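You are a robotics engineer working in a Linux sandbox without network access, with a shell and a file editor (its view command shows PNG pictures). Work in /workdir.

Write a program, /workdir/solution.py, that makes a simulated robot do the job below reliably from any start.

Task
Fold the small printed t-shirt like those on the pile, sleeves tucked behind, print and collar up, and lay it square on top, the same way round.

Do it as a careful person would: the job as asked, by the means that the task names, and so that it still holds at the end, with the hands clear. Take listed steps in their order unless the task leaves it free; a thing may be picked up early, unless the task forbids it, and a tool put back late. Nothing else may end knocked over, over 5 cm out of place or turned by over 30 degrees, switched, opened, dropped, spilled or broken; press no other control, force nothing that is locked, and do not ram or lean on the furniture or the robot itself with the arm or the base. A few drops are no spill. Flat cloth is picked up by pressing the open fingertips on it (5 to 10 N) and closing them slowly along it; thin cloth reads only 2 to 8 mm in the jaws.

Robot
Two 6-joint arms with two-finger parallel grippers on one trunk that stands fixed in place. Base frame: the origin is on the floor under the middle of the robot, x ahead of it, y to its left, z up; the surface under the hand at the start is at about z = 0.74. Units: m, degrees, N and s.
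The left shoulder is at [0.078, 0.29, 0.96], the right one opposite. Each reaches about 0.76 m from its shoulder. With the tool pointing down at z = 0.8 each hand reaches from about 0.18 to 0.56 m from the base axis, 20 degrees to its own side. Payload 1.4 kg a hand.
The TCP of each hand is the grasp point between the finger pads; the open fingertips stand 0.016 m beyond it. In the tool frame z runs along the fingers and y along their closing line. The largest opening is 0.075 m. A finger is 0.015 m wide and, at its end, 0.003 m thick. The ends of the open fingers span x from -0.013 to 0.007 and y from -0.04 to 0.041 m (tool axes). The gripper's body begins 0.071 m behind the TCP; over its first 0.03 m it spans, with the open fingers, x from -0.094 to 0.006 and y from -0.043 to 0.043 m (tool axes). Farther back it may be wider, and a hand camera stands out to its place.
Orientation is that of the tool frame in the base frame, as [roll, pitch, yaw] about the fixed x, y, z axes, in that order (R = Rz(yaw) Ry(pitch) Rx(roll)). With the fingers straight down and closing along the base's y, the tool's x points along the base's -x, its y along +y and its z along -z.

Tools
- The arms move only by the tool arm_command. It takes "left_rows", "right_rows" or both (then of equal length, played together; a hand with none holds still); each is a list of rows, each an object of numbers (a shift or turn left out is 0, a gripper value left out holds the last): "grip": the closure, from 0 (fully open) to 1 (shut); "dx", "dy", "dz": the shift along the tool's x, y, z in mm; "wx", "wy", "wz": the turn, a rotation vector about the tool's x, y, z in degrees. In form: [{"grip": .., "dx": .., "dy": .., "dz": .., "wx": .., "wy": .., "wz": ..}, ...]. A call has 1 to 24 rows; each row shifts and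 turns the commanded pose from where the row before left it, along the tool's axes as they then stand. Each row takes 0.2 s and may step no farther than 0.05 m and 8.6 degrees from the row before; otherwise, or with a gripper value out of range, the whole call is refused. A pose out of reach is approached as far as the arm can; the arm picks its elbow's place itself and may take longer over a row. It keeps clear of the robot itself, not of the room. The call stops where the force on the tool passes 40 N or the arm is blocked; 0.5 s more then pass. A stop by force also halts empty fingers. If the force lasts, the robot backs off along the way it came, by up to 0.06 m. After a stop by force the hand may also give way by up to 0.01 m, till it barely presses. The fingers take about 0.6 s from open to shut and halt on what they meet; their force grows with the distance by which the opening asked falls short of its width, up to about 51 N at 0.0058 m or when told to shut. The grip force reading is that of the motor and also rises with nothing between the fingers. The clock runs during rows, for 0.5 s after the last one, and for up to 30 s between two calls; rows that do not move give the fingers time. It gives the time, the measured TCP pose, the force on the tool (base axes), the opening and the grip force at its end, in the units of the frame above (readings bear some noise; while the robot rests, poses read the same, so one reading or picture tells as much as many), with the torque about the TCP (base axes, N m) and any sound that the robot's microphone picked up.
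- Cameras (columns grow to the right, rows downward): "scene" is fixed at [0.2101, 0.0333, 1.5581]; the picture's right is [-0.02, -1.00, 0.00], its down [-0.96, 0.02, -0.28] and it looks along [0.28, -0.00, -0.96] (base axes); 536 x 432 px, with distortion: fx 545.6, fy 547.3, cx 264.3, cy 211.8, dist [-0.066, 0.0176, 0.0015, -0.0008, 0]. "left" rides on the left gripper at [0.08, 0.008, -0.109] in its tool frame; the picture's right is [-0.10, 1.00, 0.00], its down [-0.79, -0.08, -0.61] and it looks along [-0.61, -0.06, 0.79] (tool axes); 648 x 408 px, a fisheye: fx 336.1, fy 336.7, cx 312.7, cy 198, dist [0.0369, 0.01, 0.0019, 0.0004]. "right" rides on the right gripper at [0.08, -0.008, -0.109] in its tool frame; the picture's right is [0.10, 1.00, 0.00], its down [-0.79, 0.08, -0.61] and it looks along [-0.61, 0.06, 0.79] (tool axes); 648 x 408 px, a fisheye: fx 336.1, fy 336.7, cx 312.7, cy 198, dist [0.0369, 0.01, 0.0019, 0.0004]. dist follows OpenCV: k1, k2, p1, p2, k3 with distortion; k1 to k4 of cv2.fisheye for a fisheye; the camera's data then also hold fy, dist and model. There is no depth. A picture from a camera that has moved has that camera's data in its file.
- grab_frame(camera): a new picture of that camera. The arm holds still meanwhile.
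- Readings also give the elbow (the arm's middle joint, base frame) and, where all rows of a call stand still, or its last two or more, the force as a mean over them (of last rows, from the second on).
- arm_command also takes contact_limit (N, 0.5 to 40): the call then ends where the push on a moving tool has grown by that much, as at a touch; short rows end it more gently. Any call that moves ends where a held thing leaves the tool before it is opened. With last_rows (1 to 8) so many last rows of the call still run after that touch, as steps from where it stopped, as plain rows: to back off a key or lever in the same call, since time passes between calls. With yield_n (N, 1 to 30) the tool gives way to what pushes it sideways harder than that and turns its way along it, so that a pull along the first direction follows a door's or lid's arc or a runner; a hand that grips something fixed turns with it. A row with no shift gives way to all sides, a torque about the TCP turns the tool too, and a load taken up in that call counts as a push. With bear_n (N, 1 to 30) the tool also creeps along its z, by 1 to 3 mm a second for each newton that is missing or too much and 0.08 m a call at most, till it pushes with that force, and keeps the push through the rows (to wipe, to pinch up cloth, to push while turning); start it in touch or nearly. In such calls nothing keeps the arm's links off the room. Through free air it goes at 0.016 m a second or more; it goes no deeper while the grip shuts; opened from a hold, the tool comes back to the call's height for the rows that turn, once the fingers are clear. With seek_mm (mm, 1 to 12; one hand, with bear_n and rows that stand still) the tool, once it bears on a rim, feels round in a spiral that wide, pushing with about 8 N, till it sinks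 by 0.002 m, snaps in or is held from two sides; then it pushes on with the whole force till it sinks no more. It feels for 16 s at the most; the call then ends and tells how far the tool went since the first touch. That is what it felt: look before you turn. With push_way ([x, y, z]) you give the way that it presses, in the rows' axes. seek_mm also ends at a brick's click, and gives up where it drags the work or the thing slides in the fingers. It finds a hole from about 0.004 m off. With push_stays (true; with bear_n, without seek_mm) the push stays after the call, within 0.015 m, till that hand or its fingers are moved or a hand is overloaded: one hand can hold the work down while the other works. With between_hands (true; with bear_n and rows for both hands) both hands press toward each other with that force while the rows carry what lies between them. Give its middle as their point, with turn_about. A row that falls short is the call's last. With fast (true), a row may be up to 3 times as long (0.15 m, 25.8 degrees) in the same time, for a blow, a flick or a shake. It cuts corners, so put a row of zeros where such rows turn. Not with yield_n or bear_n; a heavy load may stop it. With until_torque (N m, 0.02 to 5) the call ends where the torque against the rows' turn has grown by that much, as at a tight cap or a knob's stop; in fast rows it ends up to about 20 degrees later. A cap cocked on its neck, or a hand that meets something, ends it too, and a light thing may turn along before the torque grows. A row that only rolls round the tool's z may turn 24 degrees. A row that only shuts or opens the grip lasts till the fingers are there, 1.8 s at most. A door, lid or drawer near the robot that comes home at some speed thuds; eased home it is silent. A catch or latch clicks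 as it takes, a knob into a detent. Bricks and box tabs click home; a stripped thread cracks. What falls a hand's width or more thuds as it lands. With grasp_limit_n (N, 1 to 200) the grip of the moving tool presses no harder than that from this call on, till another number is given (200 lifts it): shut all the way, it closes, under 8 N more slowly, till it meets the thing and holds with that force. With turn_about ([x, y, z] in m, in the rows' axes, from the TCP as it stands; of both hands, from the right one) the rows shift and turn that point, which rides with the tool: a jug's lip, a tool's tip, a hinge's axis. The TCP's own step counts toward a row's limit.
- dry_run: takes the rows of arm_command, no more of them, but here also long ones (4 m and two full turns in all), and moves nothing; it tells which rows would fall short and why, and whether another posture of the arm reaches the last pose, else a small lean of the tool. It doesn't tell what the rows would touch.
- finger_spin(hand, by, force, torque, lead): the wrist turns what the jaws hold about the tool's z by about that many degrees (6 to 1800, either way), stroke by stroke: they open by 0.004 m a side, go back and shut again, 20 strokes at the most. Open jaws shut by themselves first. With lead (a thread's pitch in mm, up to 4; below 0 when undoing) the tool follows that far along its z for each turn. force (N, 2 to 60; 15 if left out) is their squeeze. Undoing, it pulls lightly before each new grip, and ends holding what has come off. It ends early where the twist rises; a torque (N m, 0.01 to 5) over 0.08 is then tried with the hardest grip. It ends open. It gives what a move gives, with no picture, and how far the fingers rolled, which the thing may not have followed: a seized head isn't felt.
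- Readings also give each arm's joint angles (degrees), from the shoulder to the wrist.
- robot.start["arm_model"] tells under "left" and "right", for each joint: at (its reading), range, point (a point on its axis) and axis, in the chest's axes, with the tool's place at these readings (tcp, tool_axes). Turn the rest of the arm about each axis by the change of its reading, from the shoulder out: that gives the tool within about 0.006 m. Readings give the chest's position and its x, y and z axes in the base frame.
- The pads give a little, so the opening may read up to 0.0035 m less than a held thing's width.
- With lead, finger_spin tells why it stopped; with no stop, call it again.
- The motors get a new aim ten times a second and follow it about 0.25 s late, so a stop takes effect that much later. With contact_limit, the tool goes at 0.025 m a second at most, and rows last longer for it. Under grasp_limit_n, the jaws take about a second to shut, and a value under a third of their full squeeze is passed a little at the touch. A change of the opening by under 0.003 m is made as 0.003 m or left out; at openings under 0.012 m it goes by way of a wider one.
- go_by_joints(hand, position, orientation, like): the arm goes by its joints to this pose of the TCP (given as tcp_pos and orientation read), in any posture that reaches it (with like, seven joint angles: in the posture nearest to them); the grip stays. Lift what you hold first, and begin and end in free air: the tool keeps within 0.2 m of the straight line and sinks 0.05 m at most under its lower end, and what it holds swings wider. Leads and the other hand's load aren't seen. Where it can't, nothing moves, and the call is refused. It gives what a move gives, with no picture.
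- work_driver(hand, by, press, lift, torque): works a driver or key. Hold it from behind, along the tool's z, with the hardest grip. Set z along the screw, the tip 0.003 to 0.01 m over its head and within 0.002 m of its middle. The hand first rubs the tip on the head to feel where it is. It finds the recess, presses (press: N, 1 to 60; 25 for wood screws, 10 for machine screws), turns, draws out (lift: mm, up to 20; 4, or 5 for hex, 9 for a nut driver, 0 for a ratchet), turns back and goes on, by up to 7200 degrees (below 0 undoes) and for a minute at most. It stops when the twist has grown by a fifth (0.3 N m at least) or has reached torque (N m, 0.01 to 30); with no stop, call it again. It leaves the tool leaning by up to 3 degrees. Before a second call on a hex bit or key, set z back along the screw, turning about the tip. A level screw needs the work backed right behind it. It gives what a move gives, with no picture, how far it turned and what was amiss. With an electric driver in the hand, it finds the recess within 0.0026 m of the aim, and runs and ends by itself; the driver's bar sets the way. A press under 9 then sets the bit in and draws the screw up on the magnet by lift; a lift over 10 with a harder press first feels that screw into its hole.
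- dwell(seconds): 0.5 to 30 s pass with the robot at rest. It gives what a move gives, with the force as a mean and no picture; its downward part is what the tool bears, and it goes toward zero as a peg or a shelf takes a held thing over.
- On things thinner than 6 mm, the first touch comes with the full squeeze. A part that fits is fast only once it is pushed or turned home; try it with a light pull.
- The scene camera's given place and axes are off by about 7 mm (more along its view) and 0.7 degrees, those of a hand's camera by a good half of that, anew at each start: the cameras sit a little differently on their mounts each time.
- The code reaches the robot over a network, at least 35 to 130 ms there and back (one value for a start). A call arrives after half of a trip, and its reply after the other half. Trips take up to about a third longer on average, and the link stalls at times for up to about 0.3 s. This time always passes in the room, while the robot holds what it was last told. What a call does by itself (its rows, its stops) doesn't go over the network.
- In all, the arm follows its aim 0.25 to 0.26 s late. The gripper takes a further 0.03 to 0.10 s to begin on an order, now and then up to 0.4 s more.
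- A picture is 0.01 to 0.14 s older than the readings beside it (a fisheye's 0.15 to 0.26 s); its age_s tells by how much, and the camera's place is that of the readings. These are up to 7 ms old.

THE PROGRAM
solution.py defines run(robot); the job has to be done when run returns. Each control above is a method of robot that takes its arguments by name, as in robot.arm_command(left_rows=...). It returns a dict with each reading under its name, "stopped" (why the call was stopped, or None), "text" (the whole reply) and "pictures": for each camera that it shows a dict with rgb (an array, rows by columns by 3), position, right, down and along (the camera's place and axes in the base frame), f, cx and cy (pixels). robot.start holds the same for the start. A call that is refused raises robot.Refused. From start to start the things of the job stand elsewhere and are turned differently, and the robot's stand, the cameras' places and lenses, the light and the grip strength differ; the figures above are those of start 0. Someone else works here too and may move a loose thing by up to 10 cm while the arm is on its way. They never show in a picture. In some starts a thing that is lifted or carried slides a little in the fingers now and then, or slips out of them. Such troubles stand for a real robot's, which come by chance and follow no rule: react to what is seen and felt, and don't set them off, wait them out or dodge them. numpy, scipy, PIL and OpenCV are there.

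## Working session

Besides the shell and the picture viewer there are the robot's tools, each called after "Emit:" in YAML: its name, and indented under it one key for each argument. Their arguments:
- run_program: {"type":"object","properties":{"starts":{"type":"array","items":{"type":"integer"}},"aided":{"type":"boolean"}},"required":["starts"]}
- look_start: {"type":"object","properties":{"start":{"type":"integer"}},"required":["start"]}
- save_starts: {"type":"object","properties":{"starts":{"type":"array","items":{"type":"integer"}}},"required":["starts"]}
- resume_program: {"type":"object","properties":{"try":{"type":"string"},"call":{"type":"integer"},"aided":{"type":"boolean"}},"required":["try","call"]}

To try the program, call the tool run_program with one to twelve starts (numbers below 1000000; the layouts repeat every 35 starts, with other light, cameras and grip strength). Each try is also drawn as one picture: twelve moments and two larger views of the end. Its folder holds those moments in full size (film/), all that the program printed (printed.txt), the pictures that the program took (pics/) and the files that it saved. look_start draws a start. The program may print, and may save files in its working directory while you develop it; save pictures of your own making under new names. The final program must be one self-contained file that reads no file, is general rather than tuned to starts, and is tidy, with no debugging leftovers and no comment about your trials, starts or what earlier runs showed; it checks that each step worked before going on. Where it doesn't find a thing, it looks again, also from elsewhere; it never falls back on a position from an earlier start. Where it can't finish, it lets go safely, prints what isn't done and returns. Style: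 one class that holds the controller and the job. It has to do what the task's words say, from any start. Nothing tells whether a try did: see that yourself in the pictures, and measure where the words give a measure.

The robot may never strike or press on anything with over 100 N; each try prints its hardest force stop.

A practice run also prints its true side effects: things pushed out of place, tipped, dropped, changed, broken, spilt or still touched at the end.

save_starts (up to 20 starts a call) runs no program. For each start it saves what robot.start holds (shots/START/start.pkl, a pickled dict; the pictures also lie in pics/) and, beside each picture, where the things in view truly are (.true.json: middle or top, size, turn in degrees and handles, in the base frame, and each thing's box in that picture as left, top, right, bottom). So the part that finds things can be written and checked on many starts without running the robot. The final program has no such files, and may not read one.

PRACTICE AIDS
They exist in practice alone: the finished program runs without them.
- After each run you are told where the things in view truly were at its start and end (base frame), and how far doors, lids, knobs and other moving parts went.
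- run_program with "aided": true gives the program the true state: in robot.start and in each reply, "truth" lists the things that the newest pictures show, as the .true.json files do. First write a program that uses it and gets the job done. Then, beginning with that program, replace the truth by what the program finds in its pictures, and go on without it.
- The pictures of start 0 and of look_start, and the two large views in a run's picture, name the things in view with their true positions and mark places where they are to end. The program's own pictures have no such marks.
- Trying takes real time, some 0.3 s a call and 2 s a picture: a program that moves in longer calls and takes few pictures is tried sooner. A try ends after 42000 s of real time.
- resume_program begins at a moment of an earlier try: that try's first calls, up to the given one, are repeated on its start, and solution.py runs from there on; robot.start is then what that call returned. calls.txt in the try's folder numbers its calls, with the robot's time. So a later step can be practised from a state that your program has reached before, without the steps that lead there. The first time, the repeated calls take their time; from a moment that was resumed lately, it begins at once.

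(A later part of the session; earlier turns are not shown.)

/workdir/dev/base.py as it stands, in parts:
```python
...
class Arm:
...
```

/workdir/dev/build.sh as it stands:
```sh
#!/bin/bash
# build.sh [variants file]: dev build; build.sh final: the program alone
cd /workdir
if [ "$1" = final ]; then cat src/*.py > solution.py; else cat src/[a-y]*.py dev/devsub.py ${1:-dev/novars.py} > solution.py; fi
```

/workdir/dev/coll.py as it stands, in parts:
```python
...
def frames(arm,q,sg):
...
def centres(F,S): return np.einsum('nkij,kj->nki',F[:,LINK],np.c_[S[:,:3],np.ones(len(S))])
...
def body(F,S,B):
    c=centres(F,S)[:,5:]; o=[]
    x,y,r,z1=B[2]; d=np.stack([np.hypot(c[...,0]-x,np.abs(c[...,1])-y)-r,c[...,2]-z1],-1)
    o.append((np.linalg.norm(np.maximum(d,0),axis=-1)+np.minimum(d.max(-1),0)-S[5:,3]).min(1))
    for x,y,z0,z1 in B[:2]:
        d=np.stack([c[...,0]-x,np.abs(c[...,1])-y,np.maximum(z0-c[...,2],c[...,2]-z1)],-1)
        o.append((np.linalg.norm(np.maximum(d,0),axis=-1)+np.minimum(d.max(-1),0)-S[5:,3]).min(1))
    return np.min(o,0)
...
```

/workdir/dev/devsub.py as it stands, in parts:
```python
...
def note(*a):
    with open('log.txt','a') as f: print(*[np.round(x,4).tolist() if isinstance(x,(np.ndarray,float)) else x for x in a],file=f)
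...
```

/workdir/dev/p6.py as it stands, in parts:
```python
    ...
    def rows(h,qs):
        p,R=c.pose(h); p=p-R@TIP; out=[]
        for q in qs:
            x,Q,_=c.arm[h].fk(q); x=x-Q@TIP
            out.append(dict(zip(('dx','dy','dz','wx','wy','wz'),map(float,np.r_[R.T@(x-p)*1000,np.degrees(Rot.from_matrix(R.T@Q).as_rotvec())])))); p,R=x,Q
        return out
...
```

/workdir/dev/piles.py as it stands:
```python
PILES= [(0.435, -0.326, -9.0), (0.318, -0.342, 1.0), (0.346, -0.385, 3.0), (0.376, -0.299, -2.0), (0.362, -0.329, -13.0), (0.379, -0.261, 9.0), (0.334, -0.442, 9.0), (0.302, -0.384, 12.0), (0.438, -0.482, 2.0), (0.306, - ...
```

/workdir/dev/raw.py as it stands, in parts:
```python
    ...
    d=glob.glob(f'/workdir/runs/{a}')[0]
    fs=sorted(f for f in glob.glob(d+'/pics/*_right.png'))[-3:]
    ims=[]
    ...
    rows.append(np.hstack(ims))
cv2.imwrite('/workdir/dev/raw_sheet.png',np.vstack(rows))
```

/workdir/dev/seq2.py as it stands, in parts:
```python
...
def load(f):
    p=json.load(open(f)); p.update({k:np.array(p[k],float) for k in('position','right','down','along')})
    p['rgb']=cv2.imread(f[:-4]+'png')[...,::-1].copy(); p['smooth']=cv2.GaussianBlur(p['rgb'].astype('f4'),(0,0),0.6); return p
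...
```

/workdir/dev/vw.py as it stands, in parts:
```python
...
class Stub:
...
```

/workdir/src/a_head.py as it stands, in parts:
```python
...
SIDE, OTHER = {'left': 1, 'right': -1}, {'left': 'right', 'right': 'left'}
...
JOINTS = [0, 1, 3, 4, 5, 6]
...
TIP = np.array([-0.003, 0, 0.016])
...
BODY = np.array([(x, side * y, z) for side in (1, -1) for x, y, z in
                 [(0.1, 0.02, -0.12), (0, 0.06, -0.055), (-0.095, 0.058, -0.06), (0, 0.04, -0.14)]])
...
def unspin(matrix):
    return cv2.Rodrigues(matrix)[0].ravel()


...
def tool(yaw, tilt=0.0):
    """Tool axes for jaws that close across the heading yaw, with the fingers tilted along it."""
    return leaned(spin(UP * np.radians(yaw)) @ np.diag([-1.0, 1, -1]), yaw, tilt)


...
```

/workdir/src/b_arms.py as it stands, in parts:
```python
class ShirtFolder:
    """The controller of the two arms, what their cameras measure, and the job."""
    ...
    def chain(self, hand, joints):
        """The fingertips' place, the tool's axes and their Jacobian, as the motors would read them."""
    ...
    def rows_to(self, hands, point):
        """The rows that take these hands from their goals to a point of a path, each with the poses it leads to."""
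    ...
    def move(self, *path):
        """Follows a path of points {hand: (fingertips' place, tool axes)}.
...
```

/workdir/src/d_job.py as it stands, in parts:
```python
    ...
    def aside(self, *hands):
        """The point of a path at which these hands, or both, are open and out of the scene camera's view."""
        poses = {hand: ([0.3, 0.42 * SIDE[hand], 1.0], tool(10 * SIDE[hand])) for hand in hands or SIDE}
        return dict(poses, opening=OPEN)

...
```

```bash
cd /workdir; python3 dev/ev2.py 48 all steps | cut -c1-220; grep -h -c OOR runs/048_*/log.txt | tr '\n' ' '; grep OOR runs/048_*/log.txt | cut -c1-200; grep SAY runs/048_*/log.txt
```

```text
534 0 off   -5 top 44 mid [-15, 2] neck [93, -4] 2 corners [[-108, -77], [-107, 93], [89, -87], [100, 92]] hem [[63, 22], [85, -65]] [10, 16]
534 1 off   -9 top 37 mid [-12, 2] neck [101, -4] 2 corners [[-110, -80], [-104, 93], [91, -90], [98, 98]] hem [[68, 20], [87, -73]] [4, 7]
603 0 off    3 top 45 mid [-8, 4] neck [112, 6] 11 corners [[-102, -80], [-98, 81], [91, 101], [97, -96]] hem [[61, 46], [63, -27]] [6, 4]
603 1 off  -11 top 46 mid [-6, 0] neck [113, -5] 2 corners [[-104, -81], [-97, 81], [89, 101], [98, -105]] hem [[62, 46], [67, -32]] [6, 4]
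603 2 off    0 top 41 mid [-5, 4] neck [116, 6] 1 corners [[-102, -77], [-98, 81], [97, 105], [98, -102]] hem [[64, 53], [67, -32]] [5, 4]
603 3 off    4 top 34 mid [-5, 5] neck [115, 9] 2 corners [[-110, -80], [-102, 84], [94, 108], [101, -100]] hem [[64, 55], [72, -33]] [5, 5]
603 4 off    6 top 34 mid [-5, 5] neck [115, 9] 2 corners [[-110, -80], [-102, 84], [94, 108], [101, -100]] hem [[64, 55], [72, -33]] [5, 5]
603 5 off    9 top 35 mid [-5, 4] neck [116, 8] 2 corners [[-110, -79], [-103, 84], [95, 106], [101, -100]] hem [[65, 54], [71, -34]] [5, 5]
608 0 off    0 top 40 mid [-13, 1] neck [99, -2] 2 corners [[-110, -70], [-107, 86], [80, -97], [98, 77]] hem [[60, 34], [77, -34]] [15, 18]
608 1 off   -3 top 33 mid [-12, 0] neck [104, -3] 2 corners [[-111, -73], [-108, 86], [81, -99], [103, 77]] hem [[63, 34], [80, -37]] [9, 12]
613 0 off  -23 top 48 mid [-4, -1] neck [113, -19] 1 corners [[-107, -68], [-89, 90], [93, -78], [116, 75]] hem [[75, 22], [59, -55]] [7, 9]
613 1 off    7 top 44 mid [1, 7] neck [120, 6] -10 corners [[-103, -69], [-91, 93], [107, -69], [129, 84]] hem [[82, 34], [60, -55]] [6, 9]
613 2 off    5 top 43 mid [1, 5] neck [120, 2] -11 corners [[-104, -69], [-90, 92], [106, -76], [129, 79]] hem [[83, 34], [60, -59]] [6, 8]
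613 3 off    4 top 43 mid [1, 5] neck [121, 0] -12 corners [[-104, -69], [-89, 92], [108, -78], [130, 77]] hem [[83, 33], [60, -60]] [5, 8]
613 4 off    1 top 34 mid [2, 5] neck [120, 2] -14 corners [[-108, -71], [-85, 101], [111, -76], [130, 79]] hem [[84, 34], [61, -60]] [5, 8]
614 0 off    8 top 47 mid [-16, 5] neck [92, 8] 2 corners [[-103, 81], [-101, -84], [87, 104], [88, -78]] hem [[63, 3], [83, -25]] [7, 6]
614 1 off   -2 top 44 mid [-14, 2] neck [99, -1] 2 corners [[-103, -86], [-101, 80], [90, 98], [95, -82]] hem [[63, 2], [85, -32]] [7, 5]
614 2 off   -5 top 38 mid [-15, 1] neck [99, -3] 2 corners [[-110, -89], [-106, 81], [88, -90], [91, 95]] hem [[64, 2], [85, -32]] [8, 5]
614 3 off   -3 top 38 mid [-15, 1] neck [99, -3] 2 corners [[-110, -89], [-106, 81], [88, -90], [91, 95]] hem [[64, 2], [85, -32]] [8, 5]
614 4 off    2 top 38 mid [-16, -1] neck [99, -4] 2 corners [[-111, -89], [-106, 82], [87, -92], [93, 93]] hem [[64, 1], [84, -34]] [8, 5]
616 0 off    7 top 45 mid [-13, 1] neck [100, 5] 2 corners [[-106, 87], [-104, -83], [94, -76], [97, 97]] hem [[45, 12], [70, -26]] [7, 7]
616 1 off    6 top 39 mid [-10, 0] neck [105, 2] 2 corners [[-102, 86], [-99, -89], [96, -83], [102, 97]] hem [[50, 13], [70, -29]] [3, 2]
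626 0 off    4 top 49 mid [-8, -1] neck [99, 3] 2 corners [[-94, -91], [-90, 85], [90, -81], [101, 91]] hem [[48, 19], [84, -25]] [10, 14]
626 1 off  -11 top 47 mid [-5, -6] neck [108, -14] 2 corners [[-95, -92], [-84, 83], [86, -104], [115, 74]] hem [[49, 17], [86, -39]] [5, 13]
626 2 off   -4 top 47 mid [-5, -4] neck [113, -8] 1 corners [[-94, -91], [-93, 76], [89, -100], [113, 81]] hem [[48, 16], [88, -35]] [6, 14]
626 3 off   -4 top 47 mid [-5, -4] neck [113, -7] 1 corners [[-94, -91], [-93, 76], [89, -100], [113, 82]] hem [[48, 15], [88, -35]] [6, 14]
626 4 off   -3 top 47 mid [-5, -4] neck [113, -7] 1 corners [[-94, -91], [-93, 76], [89, -99], [113, 83]] hem [[48, 15], [88, -35]] [6, 14]
626 5 off   -3 top 41 mid [-6, -3] neck [111, -4] 2 corners [[-95, -93], [-89, 84], [91, -97], [110, 84]] hem [[48, 17], [88, -35]] [5, 13]
627 0 off   -2 top 43 mid [-14, 4] neck [92, -2] 2 corners [[-105, -81], [-101, 89], [95, -70], [96, 93]] hem [[70, 3], [84, -45]] [5, 11]
627 1 off    0 top 37 mid [-14, 4] neck [93, 0] 5 corners [[-108, -80], [-102, 92], [93, 99], [95, -69]] hem [[70, 2], [83, -43]] [5, 11]
628 0 off   25 top 44 mid [-15, 8] neck [91, 32] 8 corners [[-120, 74], [-107, -82], [80, 112], [97, -75]] hem [[61, 57], [57, -32]] [6, 7]
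628 1 off   12 top 41 mid [-14, 3] neck [94, 15] 4 corners [[-115, 73], [-110, -82], [84, -102], [89, 101]] hem [[61, 56], [56, -47]] [5, 3]
628 2 off   14 top 33 mid [-14, 3] neck [96, 18] 3 corners [[-113, -84], [-110, 83], [88, -102], [92, 99]] hem [[62, 58], [59, -48]] [5, 4]
628 3 off   14 top 33 mid [-14, 3] neck [96, 18] 3 corners [[-113, -84], [-110, 83], [88, -102], [92, 99]] hem [[62, 58], [59, -48]] [5, 4]
628 4 off   17 top 32 mid [-14, 3] neck [96, 16] 3 corners [[-114, -83], [-109, 84], [86, -104], [92, 99]] hem [[64, 55], [58, -49]] [5, 4]
630 0 off   -9 top 45 mid [-6, 0] neck [109, -8] 2 corners [[-97, -81], [-95, 78], [100, -88], [102, 88]] hem [[38, 16], [83, -15]] [13, 7]
630 1 off  -12 top 36 mid [-6, -1] neck [110, -10] 2 corners [[-101, -82], [-98, 79], [100, -89], [102, 89]] hem [[44, 14], [87, -19]] [7, 5]
630 2 off  -10 top 36 mid [-6, -1] neck [110, -10] 2 corners [[-101, -82], [-98, 79], [100, -89], [102, 89]] hem [[44, 14], [87, -19]] [7, 5]
630 3 off   -5 top 36 mid [-6, 0] neck [110, -10] 2 corners [[-101, -82], [-97, 79], [101, -89], [103, 90]] hem [[45, 15], [87, -18]] [7, 5]
631 0 off  -17 top 40 mid [-19, -2] neck [93, -4] 2 corners [[-116, -84], [-113, 79], [87, 93], [89, -91]] hem [[66, 31], [75, -59]] [7, 8]
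631 1 off  -13 top 33 mid [-17, -2] neck [99, -5] 2 corners [[-117, -85], [-116, 79], [89, 94], [91, -93]] hem [[68, 32], [76, -63]] [5, 7]
632 0 off   -1 top 41 mid [-18, 5] neck [88, 5] 2 corners [[-116, 78], [-115, -76], [87, -80], [93, 90]] hem [[58, 56], [81, -48]] [6, 13]
632 1 off    1 top 33 mid [-18, 5] neck [93, 7] 2 corners [[-118, 79], [-115, -77], [84, -82], [92, 92]] hem [[61, 59], [80, -49]] [6, 10]
0 0 0 2 0 0 1 0 0 0 0 0 runs/048_start613/log.txt:      ! left hand OOR: row 7 (row 7: the arm would meet the robot's body; short by 0.005 m and 2.0 degrees)
runs/048_start613/log.txt:      ! left hand OOR: row 1 (row 1: the arm would meet the robot's body; short by 0.005 m and 1.0 degrees)
runs/048_start626/log.txt:      ! left hand OOR: row 1 (row 1: the arm can't take that pose from this posture; short by 0.0 m and 3.0 degrees)
```

View /workdir/dev/sheet.png

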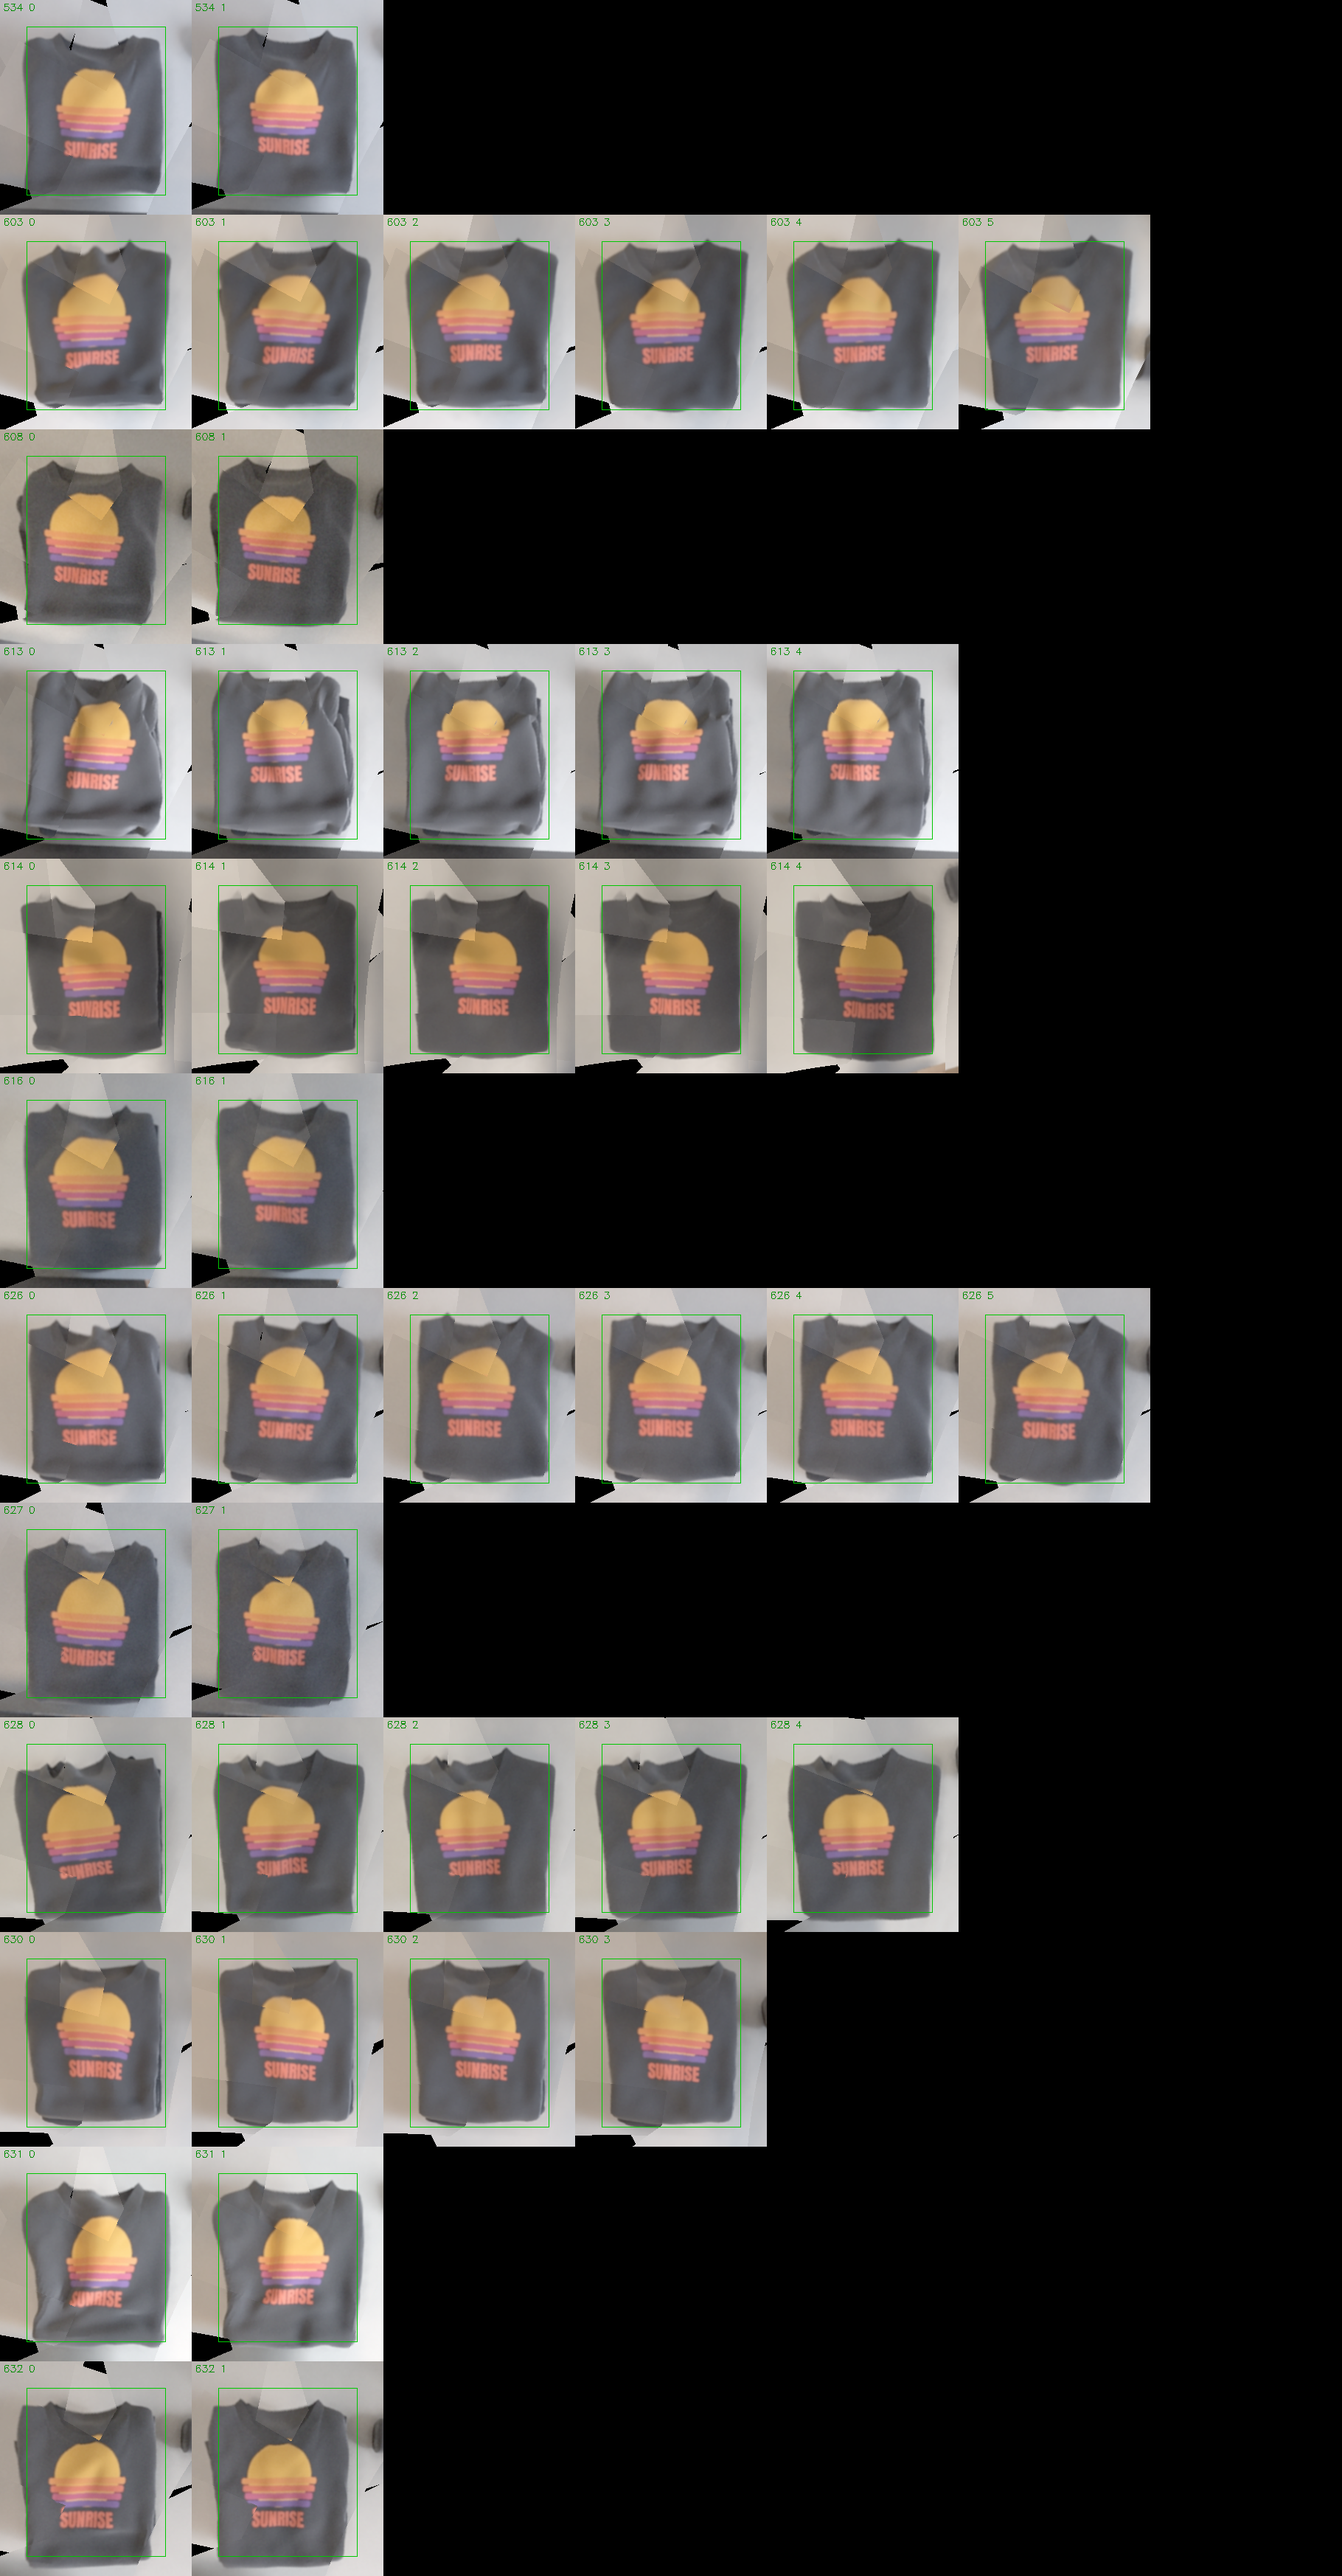

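```bash
cd /workdir && grep -v align runs/048_start613/log.txt | grep -v '^look_at\|^calibrate\|press_top\|views_of' | cut -c1-200 | sed -n 1,70p
```

```text
{}
find_things t=2.5 r=5 n9 | 0.309 0.429 0.999 e(9 9 -1) Fz-1 o74.9 | 0.291 -0.419 1.002 e(-9 1 2) Fz-2 o74.9
>> find_shirt [0.2, 0.1018, -6.986]
>> calibrate [0.1982, 0.1037, -6.9968]
>> calibrate_scene None
>> measure_pile [0.2824, -0.2686, 4.3322] 0.8037
>> find_pile [0.2824, -0.2686, 4.3322] 0.8037
>> find_shirt [0.1981, 0.1038, -6.9953]
tuck       t=66.4 r=182 n9 | 0.231 0.070 0.872 e(2 -7 -8) Fz-2 o74.9 | 0.294 -0.415 1.000 e(-6 5 0) Fz-1 o74.9
press_on   t=68.0 r=186 n5 | 0.218 0.003 0.758 e(-2 -5 -4) Fz1 o48.1 | 0.294 -0.415 1.000 e(-6 5 0) Fz-2 o74.9
press_on   t=69.0 r=207 n2 | 0.219 0.000 0.750 e(-1 -8 8) Fz6 o48.1 | 0.294 -0.415 1.001 e(-6 5 1) Fz-1 o74.9
press_on   t=70.0 r=239 n2 | 0.221 0.002 0.748 e(1 -6 0) Fz11 o47.8 | 0.294 -0.415 1.001 e(-6 5 1) Fz-0 o74.9
close      t=72.0 r=345 n1 | 0.220 0.004 0.747 e(0 -4 0) Fz12 o3.4 | 0.294 -0.415 1.001 e(-6 5 1) Fz-1 o74.9
tuck       t=74.9 r=495 n11 | 0.220 0.004 0.752 e(1 -4 0) Fz1 o3.4 | 0.574 -0.091 0.879 e(-2 6 -1) Fz-0 o74.9
press_on   t=76.5 r=547 n5 | 0.220 0.004 0.752 e(0 -4 0) Fz1 o3.4 | 0.586 -0.024 0.767 e(1 4 5) Fz1 o48.1
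press_on   t=77.5 r=610 n2 | 0.221 0.004 0.752 e(1 -3 0) Fz1 o3.4 | 0.590 -0.022 0.750 e(5 6 8) Fz2 o48.1
press_on   t=78.5 r=673 n2 | 0.221 0.004 0.752 e(1 -3 0) Fz1 o3.4 | 0.586 -0.023 0.745 e(2 4 -2) Fz8 o47.8
close      t=80.8 r=793 n1 | 0.221 0.004 0.752 e(1 -3 0) Fz0 o3.4 | 0.585 -0.027 0.745 e(0 1 -2) Fz10 o3.4
tuck       t=83.7 r=889 n11 | 0.282 0.094 0.931 e(-3 6 -1) Fz-2 o3.4 | 0.639 -0.026 0.944 e(-2 5 12) Fz-3 o3.4
tuck       t=87.1 r=1095 n13 | 0.235 -0.059 0.761 e(4 3 1) Fz1 o3.1 | 0.583 -0.179 0.759 e(-3 3 -1) Fz1 o3.4
release    t=92.7 r=1281 n1 | 0.233 -0.063 0.758 e(2 -1 -2) Fz2 o22.1 | 0.586 -0.178 0.761 e(0 3 1) Fz1 o22.4
release    t=96.6 r=1340 n16 | 0.296 0.422 1.001 e(-4 2 1) Fz-2 o74.6 | 0.296 -0.419 0.996 e(-4 1 -4) Fz-2 o74.9
>> find_tucked [0.2206, 0.0046, -17.703]
>> find_tucked [0.2206, 0.0046, -17.6942]
tuck       t=100.1 r=1349 n11 | 0.289 0.136 0.879 e(1 -5 -1) Fz-0 o74.6 | 0.601 -0.109 0.882 e(-2 6 2) Fz-0 o74.9
press_on   t=101.8 r=1353 n5 | 0.264 0.074 0.760 e(-2 -1 -2) Fz1 o47.6 | 0.628 -0.043 0.768 e(5 6 6) Fz1 o48.1
press_on   t=102.8 r=1367 n2 | 0.268 0.070 0.747 e(2 -5 5) Fz9 o47.6 | 0.630 -0.043 0.750 e(7 6 8) Fz2 o48.1
press_on   t=104.1 r=1407 n3 | 0.269 0.071 0.746 e(3 -4 1) Fz13 o47.6 | 0.627 -0.042 0.746 e(4 7 -2) Fz9 o47.8
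close      t=106.3 r=1483 n1 | 0.269 0.073 0.746 e(2 -2 1) Fz13 o3.1 | 0.625 -0.046 0.745 e(2 2 -3) Fz8 o3.1
tuck       t=109.0 r=1578 n10 | 0.229 -0.047 0.897 e(4 -5 0) Fz-1 o3.1 | 0.582 -0.170 0.883 e(-7 -1 -14) Fz0 o3.1
tuck       t=112.2 r=1673 n12 | 0.269 0.082 0.757 e(5 -2 -3) Fz1 o3.1 | 0.632 -0.038 0.763 e(2 4 3) Fz1 o3.1
release    t=113.6 r=1709 n1 | 0.270 0.080 0.757 e(5 -3 -3) Fz0 o22.1 | 0.638 -0.036 0.769 e(9 7 9) Fz1 o22.1
release    t=117.8 r=1750 n17 | 0.298 0.422 0.999 e(-2 2 -1) Fz-0 o74.6 | 0.298 -0.417 0.998 e(-2 3 -2) Fz-1 o74.6
>> find_strip [0.2192, 0.012, -16.7628] [181.0, 195.0, 204.0, 187.0, 172.0, 170.0]
>> measure_pile [0.2818, -0.269, 4.3651] 0.8038
>> find_pile [0.2818, -0.269, 4.3651] 0.8038
>> find_strip [0.2192, 0.012, -16.7653] [181.0, 194.0, 204.0, 187.0, 172.0, 170.0]
pinch_fold t=136.6 r=1794 n19 | 0.440 0.040 0.893 e(-3 2 1) Fz-0 o74.6 | 0.396 -0.133 0.890 e(4 0 -2) Fz-1 o74.6
press_on   t=138.8 r=1813 n5 | 0.432 -0.004 0.762 e(1 -3 0) Fz2 o47.6 | 0.406 -0.092 0.761 e(3 2 -1) Fz0 o48.1
press_on   t=139.8 r=1840 n2 | 0.433 -0.005 0.754 e(2 -4 12) Fz5 o47.6 | 0.406 -0.092 0.748 e(3 3 6) Fz7 o48.1
press_on   t=140.9 r=1874 n2 | 0.431 -0.003 0.753 e(0 -2 1) Fz8 o47.3 | 0.403 -0.092 0.746 e(0 2 1) Fz9 o48.1
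close      t=143.1 r=1974 n1 | 0.429 -0.002 0.753 e(-2 -1 1) Fz10 o5.2 | 0.402 -0.092 0.746 e(-1 2 0) Fz12 o5.7
lay_on     t=146.4 r=2115 n10 | 0.442 -0.006 1.040 e(45 202 -27) Fz-1 o5.2 | 0.414 -0.102 1.036 e(1 209 -31) Fz-2 o5.7
lay_on     t=149.0 r=2220 n10 | 0.393 -0.211 1.072 e(-4 -3 5) Fz0 o4.9 | 0.401 -0.307 1.062 e(-12 4 -5) Fz0 o5.7
lay_on     t=151.5 r=2335 n9 | 0.280 -0.218 0.922 e(100 7 93) Fz1 o4.9 | 0.286 -0.312 0.922 e(92 15 93) Fz-0 o5.5
lay_on     t=153.7 r=2453 n9 | 0.206 -0.225 0.849 e(27 0 20) Fz1 o4.9 | 0.217 -0.323 0.837 e(23 5 8) Fz0 o5.5
      ! left hand OOR: row 7 (row 7: the arm would meet the robot's body; short by 0.005 m and 2.0 degrees)
lay_on     t=154.6 r=2492 n3 | 0.205 -0.224 0.848 e(26 1 19) Fz0 o4.9 | 0.212 -0.322 0.834 e(18 6 5) Fz1 o5.5
      ! left hand OOR: row 1 (row 1: the arm would meet the robot's body; short by 0.005 m and 1.0 degrees)
release    t=155.7 r=2540 n1 | 0.203 -0.222 0.844 e(-2 2 -4) Fz1 o22.1 | 0.212 -0.328 0.832 e(0 -6 -2) Fz-0 o21.6
release    t=160.7 r=2598 n21 | 0.266 0.427 0.983 e(-34 7 -17) Fz-1 o74.9 | 0.293 -0.417 1.000 e(-7 3 0) Fz-2 o74.6
>> inspect [0.0185, -0.0106, -15.7684, 0.0005, -0.023]
>> inspect [0.0275, 0.0059, -2.7333, 0.0013, 0.007]
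>> inspect [0.0281, 0.0024, -0.9979, 0.0012, 0.0054]
>> inspect [0.0285, 0.0008, -0.704, 0.0011, 0.0041]
>> inspect [0.0295, 0.0015, -4.2549, 0.0012, 0.001]
```

View /workdir/runs/048_start613/film.png

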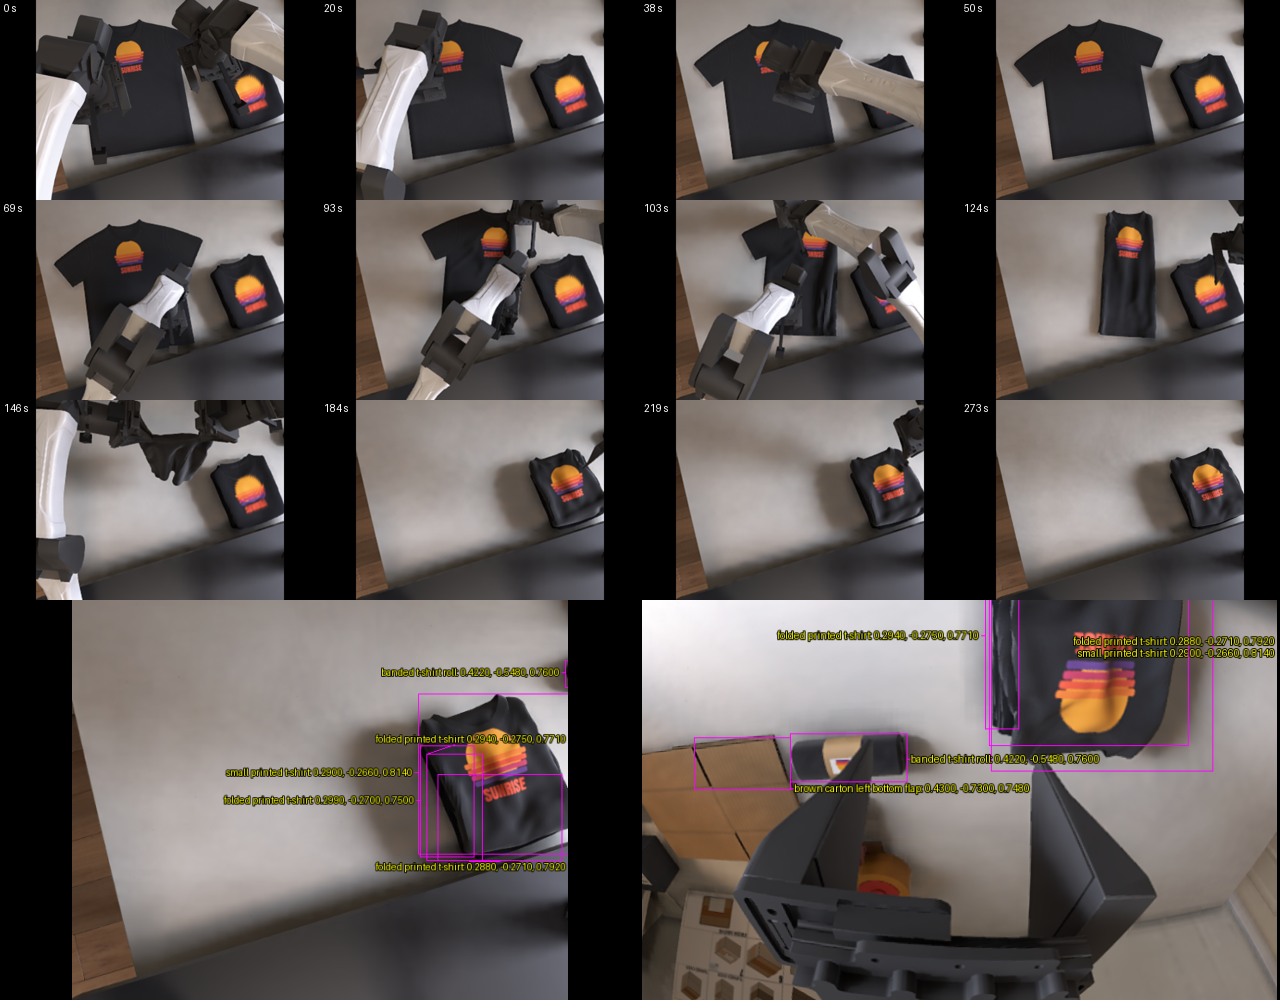

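```bash
cd /workdir && python3 - <<'EOF'
import pickle,numpy as np,sys
np.set_printoptions(precision=3,suppress=True,linewidth=200)
sys.path.insert(0,'dev')
import coll
S,B=pickle.load(open('dev/coll.pkl','rb')); print(np.c_[coll.LINK,S]); print(B)
exec(open('/workdir/dev/vw.py').read())
import json
R=[json.loads(l) for l in open('runs/048_start613/rec.jsonl')]; R=[r for r in R if r['tag'] in('lay_on',)]
st=Stub(613).start; c=ShirtFolder(Stub(613))
for r in R[-3:]:
  for h in SIDE:
    q=np.radians(np.array(r[h]['q'])[JOINTS]); F=coll.frames(coll.Arm(st['arm_model'][h]),q,SIDE[h])[None]; C=coll.centres(F,S)[0]
    d=[]
    for k in range(5,24):
        S2=S.copy(); S2[:,3]=-1; S2[k,3]=S[k,3]; d.append(coll.body(F,S2,B)[0])
    k=np.argsort(d)[:3]+5; tip,A,_=c.chain(h,q)
    print(r['t'],h,np.degrees(q).round(),'tip',tip,'z',A[:,2],'x',A[:,0],[(int(j),round(1000*d[j-5]),C[j].round(3).tolist()) for j in k])
    print('    corners',(tip+(BODY-TIP)@A.T).round(3).tolist())
EOF
```

```text
[[ 0.     0.048  0.014  0.015  0.075]
 [ 0.     0.189 -0.033 -0.003  0.03 ]
 [ 0.     0.257 -0.019 -0.024  0.029]
 [ 1.     0.038 -0.069  0.019  0.019]
 [ 1.     0.088 -0.021 -0.006  0.007]
 [ 1.     0.152 -0.019 -0.004  0.009]
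 [ 1.     0.198 -0.026  0.002  0.011]
 [ 1.     0.263 -0.032  0.004  0.022]
 [ 2.    -0.01  -0.03  -0.034  0.015]
 [ 2.     0.042 -0.002 -0.069  0.007]
 [ 2.     0.071  0.006 -0.088  0.029]
 [ 2.     0.072 -0.007 -0.065  0.027]
 [ 3.    -0.043  0.016 -0.002  0.018]
 [ 3.    -0.002  0.016  0.013  0.009]
 [ 4.    -0.003  0.04   0.005  0.006]
 [ 4.    -0.005 -0.039  0.     0.008]
 [ 4.    -0.005  0.053 -0.053  0.009]
 [ 4.    -0.001 -0.055 -0.046  0.006]
 [ 4.    -0.09   0.054 -0.061  0.007]
 [ 4.    -0.081 -0.048 -0.06   0.012]
 [ 4.    -0.01   0.032 -0.107  0.005]
 [ 4.    -0.019 -0.036 -0.105 -0.   ]
 [ 4.     0.092  0.011 -0.119  0.007]
 [ 4.     0.045 -0.001 -0.117  0.015]]
[[ 0.166  0.438  0.3    0.864]
 [-0.03   0.188  0.86   1.175]
 [ 0.052  0.303  0.064  1.026]]
151.5 left [ 61.  26. 115. -35.  65.  -8.] tip [ 0.262 -0.222  0.937] z [ 0.04  -0.966 -0.255] x [-0.001  0.255 -0.967] [(17, 88, [0.205, -0.164, 0.95]), (15, 88, [0.222, -0.209, 0.943]), (23, 92, [0.255, -0.082, 0.924])]
    corners [[0.276, -0.064, 0.872], [0.319, -0.151, 0.953], [0.317, -0.17, 1.046], [0.295, -0.069, 0.974], [0.236, -0.065, 0.872], [0.199, -0.155, 0.952], [0.201, -0.175, 1.045], [0.216, -0.072, 0.974]]
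151.5 right [ -22.    6.  113.   82.   57. -113.] tip [ 0.287 -0.32   0.919] z [-0.072  0.615 -0.785] x [-0.119 -0.787 -0.605] [(15, 103, [0.249, -0.326, 0.937]), (17, 123, [0.237, -0.358, 0.973]), (19, 126, [0.254, -0.303, 1.032])]
    corners [[0.264, -0.484, 0.966], [0.232, -0.363, 0.98], [0.246, -0.292, 1.042], [0.258, -0.417, 1.044], [0.304, -0.486, 0.96], [0.351, -0.369, 0.965], [0.36, -0.298, 1.026], [0.337, -0.421, 1.034]]
153.7 left [ 70.  33. 120. -41.  68.  -6.] tip [ 0.188 -0.23   0.864] z [-0.05  -0.939 -0.342] x [-0.025  0.343 -0.939] [(15, 1, [0.149, -0.215, 0.873]), (23, 11, [0.192, -0.089, 0.863]), (17, 15, [0.136, -0.169, 0.885])]
    corners [[0.212, -0.068, 0.813], [0.251, -0.165, 0.883], [0.252, -0.193, 0.974], [0.236, -0.084, 0.913], [0.172, -0.066, 0.814], [0.131, -0.16, 0.888], [0.136, -0.188, 0.978], [0.156, -0.081, 0.916]]
153.7 right [ -28.   -7.  143.   58.   64. -114.] tip [ 0.218 -0.333  0.836] z [ 0.012  0.481 -0.877] x [-0.114 -0.871 -0.479] [(15, 6, [0.18, -0.335, 0.852]), (17, 21, [0.163, -0.359, 0.891]), (19, 51, [0.178, -0.297, 0.942])]
    corners [[0.185, -0.486, 0.907], [0.158, -0.364, 0.899], [0.17, -0.283, 0.949], [0.176, -0.407, 0.973], [0.225, -0.49, 0.905], [0.277, -0.376, 0.894], [0.286, -0.296, 0.944], [0.256, -0.415, 0.97]]
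154.6 left [ 70.  33. 120. -40.  68.  -6.] tip [ 0.187 -0.23   0.863] z [-0.055 -0.936 -0.349] x [-0.026  0.35  -0.936] [(15, 0, [0.149, -0.214, 0.872]), (23, 11, [0.192, -0.088, 0.863]), (17, 14, [0.136, -0.169, 0.884])]
    corners [[0.212, -0.067, 0.813], [0.251, -0.165, 0.882], [0.252, -0.193, 0.973], [0.236, -0.084, 0.912], [0.172, -0.066, 0.814], [0.131, -0.16, 0.887], [0.136, -0.188, 0.978], [0.156, -0.081, 0.916]]
154.6 right [ -28.   -9.  145.   56.   65. -112.] tip [ 0.213 -0.332  0.833] z [ 0.021  0.469 -0.883] x [-0.144 -0.873 -0.467] [(15, 0, [0.174, -0.332, 0.849]), (17, 19, [0.157, -0.356, 0.889]), (19, 47, [0.175, -0.293, 0.939])]
    corners [[0.176, -0.483, 0.906], [0.152, -0.36, 0.897], [0.167, -0.28, 0.945], [0.17, -0.403, 0.971], [0.215, -0.489, 0.904], [0.27, -0.376, 0.891], [0.282, -0.296, 0.94], [0.249, -0.414, 0.967]]
```

```bash
cd /workdir && for d in runs/0{29,30,31,32,33,34,35,36,37,38,39,40,48}_*; do [ -f $d/log.txt ] || continue; n=${d##*start}; n=${n%%_*}; l=$((n%35)); case $l in 1|7|9|15|18|21|24|26|28|29|32|34) echo "$(basename $d) L$l $(grep -A1 '^lay_on' $d/log.txt | grep -c OOR) $(grep '^lay_on' $d/log.txt | tail -1 | cut -c26-140)";; esac; done; ls runs | grep -c . 
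```

```text
037_start534 L9 0  n8 | 0.211 -0.261 0.840 e(8 -6 12) Fz1 o4.8 | 0.222 -0.356 0.827 e(3 2 -1) Fz0 o5.3
037_start592 L32 0  n8 | 0.208 -0.300 0.839 e(9 -4 11) Fz1 o4.8 | 0.217 -0.395 0.825 e(3 4 -2) Fz1 o3.9
038_start592 L32 0  n8 | 0.209 -0.301 0.840 e(10 -5 13) Fz0 o4.5 | 0.218 -0.397 0.826 e(4 2 -3) Fz0 o4.8
039_start592 L32 0  n8 | 0.209 -0.306 0.840 e(9 -2 12) Fz2 o5.6 | 0.220 -0.398 0.824 e(6 1 -4) Fz1 o3.9
040_start534 L9 0  n9 | 0.211 -0.262 0.840 e(8 -6 12) Fz1 o4.6 | 0.222 -0.356 0.829 e(3 3 0) Fz-0 o5.5
040_start592 L32 0  n8 | 0.208 -0.295 0.843 e(10 -6 15) Fz1 o5.0 | 0.217 -0.395 0.825 e(3 4 -3) Fz1 o3.9
048_start534 L9 0  n8 | 0.209 -0.260 0.839 e(6 -4 11) Fz1 o4.6 | 0.221 -0.355 0.826 e(2 3 -2) Fz0 o5.0
048_start613 L18 2  n3 | 0.205 -0.224 0.848 e(26 1 19) Fz0 o4.9 | 0.212 -0.322 0.834 e(18 6 5) Fz1 o5.5
048_start616 L21 0  n9 | 0.203 -0.316 0.841 e(8 -3 12) Fz0 o4.7 | 0.210 -0.412 0.829 e(1 4 0) Fz1 o5.0
048_start627 L32 0  n8 | 0.209 -0.299 0.839 e(10 -2 12) Fz1 o4.7 | 0.218 -0.398 0.825 e(4 2 -2) Fz0 o5.3
048_start631 L1 0  n8 | 0.225 -0.300 0.842 e(10 -4 13) Fz2 o5.3 | 0.231 -0.394 0.827 e(2 4 -2) Fz1 o5.0
342
```

```bash
cd /workdir && cat > dev/p12.py <<'EOF'
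import copy
VARS={}
def JOB(s):
    s.move(s.aside())
    def state(): return copy.deepcopy((s.commanded,s.goal,s.posture,s.pressing,s.slack))
    for h,y,tilts in(('left',-0.225,(70,55)),('right',-0.325,(45,))):
      for opening in (0.004,0.075):
        s.move({h:([0.3,y,0.93],tool(3-90*SIDE[h],tilts[0])),'opening':opening})
        s.obstacles=lambda p:()
        for z in (0.83,0.85):
          for tilt in tilts:
            out=[]
            for yaw in (-10,0,10,20,30):
                st=state(); A=tool(3-(90+yaw)*SIDE[h],tilt); rows=[]; xs=[]
                for p in ({h:([0.235,y,z],A),'step':0.045},{h:([0.145,y,z],A),'step':0.005}):
                    for r,c in s.rows_to([h],p): rows.append(r[h]); xs.append((c[h][0]+c[h][1]@TIP,c[h][1]))
                s.commanded,s.goal,s.posture,s.pressing,s.slack=st
                t=s.robot.dry_run(**{h+'_rows':rows[:24]})['text']; m=re.search(r'row (\d+): ([^;]*);',t)
                if m:
                    p,R=xs[int(m[1])-1]; out.append('yaw%d(%d): x%.3f z%.3f %s'%(yaw,np.degrees(unspin(R@A.T)[2]),p[0],p[2],m[2][-12:]))
                else: out.append('yaw%d: ok to %.3f'%(yaw,xs[:24][-1][0][0]))
            note('P',h,opening,z,tilt,' | '.join(out))
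        del s.obstacles
      s.move(s.aside(h))
EOF
dev/build.sh dev/p12.py
```

```text
(no output)
```

Emit:
run_program:
  starts: [8]
  aided: true

```text
start 8: the program ran to its end; ended at 34 s after 67 calls; force stops 0; side effects: none; picture: runs/049_start8/film.png
truly, at the start (base frame, m): small printed t-shirt middle [0.445, -0.07, 0.742], its own corners (two of the hem, then the upper outer ends) [[0.204, 0.082, 0.742], [0.225, -0.25, 0.742], [0.575, -0.314, 0.743], [0.544, 0.189, 0.743]], the middle of its top edge [0.648, -0.057, 0.742], 100% lying open; folded printed t-shirt middle [0.438, -0.482, 0.792], turned -88.0 degrees; folded printed t-shirt middle [0.445, -0.487, 0.771], turned -87.0 degrees; folded printed t-shirt middle [0.448, -0.483, 0.75], turned -90.0 degrees
truly, at the end (base frame, m): small printed t-shirt middle [0.445, -0.07, 0.742], its own corners (two of the hem, then the upper outer ends) [[0.204, 0.082, 0.742], [0.225, -0.25, 0.742], [0.575, -0.314, 0.743], [0.544, 0.189, 0.743]], the middle of its top edge [0.648, -0.057, 0.742], 100% lying open; folded printed t-shirt middle [0.438, -0.482, 0.792], turned -88.0 degrees; folded printed t-shirt middle [0.445, -0.487, 0.771], turned -87.0 degrees; folded printed t-shirt middle [0.448, -0.483, 0.75], turned -90.0 degrees; banded t-shirt roll middle [0.422, -0.698, 0.76], turned -89.0 degrees
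```

```bash
cd /workdir && cat runs/049_start8/log.txt | cut -c1-260
```

```text
{}
JOB        t=2.4 r=5 n9 | 0.292 0.419 1.001 e(-8 -1 1) Fz-2 o75.0 | 0.291 -0.419 1.000 e(-9 1 0) Fz-1 o75.0
JOB        t=6.8 r=14 n18 | 0.297 -0.225 0.929 e(-3 0 -1) Fz-0 o4.0 | 0.292 -0.420 1.001 e(-8 0 1) Fz-2 o75.0
P left 0.004 0.83 70 yaw-10(1): x0.215 z0.833 robot's body | yaw0(1): x0.196 z0.841 robot's body | yaw10(1): x0.181 z0.840 robot's body | yaw20(1): x0.171 z0.839 robot's body | yaw30(1): x0.166 z0.838 robot's body
P left 0.004 0.83 55 yaw-10(1): x0.210 z0.833 robot's body | yaw0(1): x0.181 z0.840 robot's body | yaw10(1): x0.171 z0.839 robot's body | yaw20(1): x0.166 z0.838 robot's body | yaw30(1): x0.167 z0.837 robot's body
P left 0.004 0.85 70 yaw-10(1): x0.205 z0.858 robot's body | yaw0(1): x0.176 z0.861 robot's body | yaw10(1): x0.166 z0.860 robot's body | yaw20(1): x0.166 z0.859 robot's body | yaw30(1): x0.166 z0.858 robot's body
P left 0.004 0.85 55 yaw-10(1): x0.205 z0.857 robot's body | yaw0(1): x0.176 z0.859 robot's body | yaw10(1): x0.166 z0.859 robot's body | yaw20(1): x0.166 z0.858 robot's body | yaw30(1): x0.162 z0.857 robot's body
JOB        t=12.1 r=34 n1 | 0.297 -0.228 0.935 e(-3 -3 5) Fz1 o75.0 | 0.292 -0.420 1.002 e(-8 0 2) Fz-1 o75.0
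P left 0.075 0.83 70 yaw-10(1): x0.234 z0.823 robot's body | yaw0(1): x0.229 z0.825 robot's body | yaw10(1): x0.216 z0.835 robot's body | yaw20(1): x0.201 z0.839 robot's body | yaw30(1): x0.196 z0.838 robot's body
P left 0.075 0.83 55 yaw-10(1): x0.231 z0.811 robot's body | yaw0(0): x0.228 z0.815 robot's body | yaw10(1): x0.212 z0.839 robot's body | yaw20(1): x0.202 z0.838 robot's body | yaw30(1): x0.197 z0.836 robot's body
P left 0.075 0.85 70 yaw-10(1): x0.234 z0.843 robot's body | yaw0(1): x0.215 z0.855 robot's body | yaw10(1): x0.201 z0.860 robot's body | yaw20(1): x0.196 z0.859 robot's body | yaw30(1): x0.196 z0.857 robot's body
P left 0.075 0.85 55 yaw-10(1): x0.222 z0.837 robot's body | yaw0(1): x0.201 z0.859 robot's body | yaw10(1): x0.201 z0.858 robot's body | yaw20(1): x0.197 z0.857 robot's body | yaw30(1): x0.197 z0.856 robot's body
JOB        t=20.3 r=60 n18 | 0.295 0.417 0.997 e(-5 -3 -3) Fz-1 o75.0 | 0.292 -0.420 1.002 e(-8 0 2) Fz-1 o75.0
JOB        t=24.2 r=68 n16 | 0.293 0.419 0.998 e(-7 -1 -2) Fz-3 o75.0 | 0.291 -0.322 0.931 e(-9 3 1) Fz2 o4.0
P right 0.004 0.83 45 yaw-10(-5): x0.177 z0.830 robot's body | yaw0(-7): x0.167 z0.831 robot's body | yaw10(-9): x0.166 z0.832 robot's body | yaw20(-10): x0.166 z0.831 robot's body | yaw30(-12): x0.164 z0.828 robot's body
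P right 0.004 0.85 45 yaw-10(-6): x0.167 z0.850 robot's body | yaw0(-7): x0.167 z0.851 robot's body | yaw10(-9): x0.166 z0.851 robot's body | yaw20(-10): x0.162 z0.852 robot's body | yaw30(-12): x0.164 z0.850 robot's body
JOB        t=27.7 r=79 n1 | 0.293 0.420 0.998 e(-7 0 -2) Fz-2 o75.0 | 0.291 -0.323 0.930 e(-9 2 0) Fz0 o75.0
P right 0.075 0.83 45 yaw-10(-5): x0.214 z0.828 robot's body | yaw0(-8): x0.209 z0.829 robot's body | yaw10(-10): x0.200 z0.829 robot's body | yaw20(-12): x0.201 z0.828 robot's body | yaw30(-14): x0.195 z0.827 robot's body
P right 0.075 0.85 45 yaw-10(-5): x0.203 z0.850 robot's body | yaw0(-8): x0.198 z0.850 robot's body | yaw10(-10): x0.196 z0.850 robot's body | yaw20(-12): x0.196 z0.849 robot's body | yaw30(-14): x0.191 z0.848 robot's body
JOB        t=34.0 r=96 n16 | 0.294 0.420 0.998 e(-6 0 -2) Fz-1 o75.0 | 0.294 -0.418 0.999 e(-6 2 -1) Fz-1 o75.0
```

```bash
cd /workdir && cat > dev/raw2.py <<'EOF'
# raw2.py run: the middle one of the last three hand pictures of each try
import sys,glob,cv2,numpy as np
ims=[]
for d in sorted(glob.glob(f'/workdir/runs/{int(sys.argv[1]):03d}_*')):
    fs=sorted(f for f in glob.glob(d+'/pics/*_right.png'))[-3:]
    im=cv2.imread(fs[int(sys.argv[2]) if len(sys.argv)>2 else 1])[10:330,150:500]
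    im=(255*(im/255.)**0.5).astype('u1'); im=cv2.resize(im,None,fx=1.15,fy=1.15,interpolation=cv2.INTER_CUBIC)
    cv2.putText(im,d.split('start')[1],(5,20),0,0.7,(0,160,0),2); ims.append(im)
while len(ims)%4: ims.append(ims[0]*0)
cv2.imwrite('/workdir/dev/raw_sheet.png',np.vstack([np.hstack(ims[i:i+4]) for i in range(0,len(ims),4)]))
EOF
python3 dev/raw2.py 48
```

```text
(no output)
```

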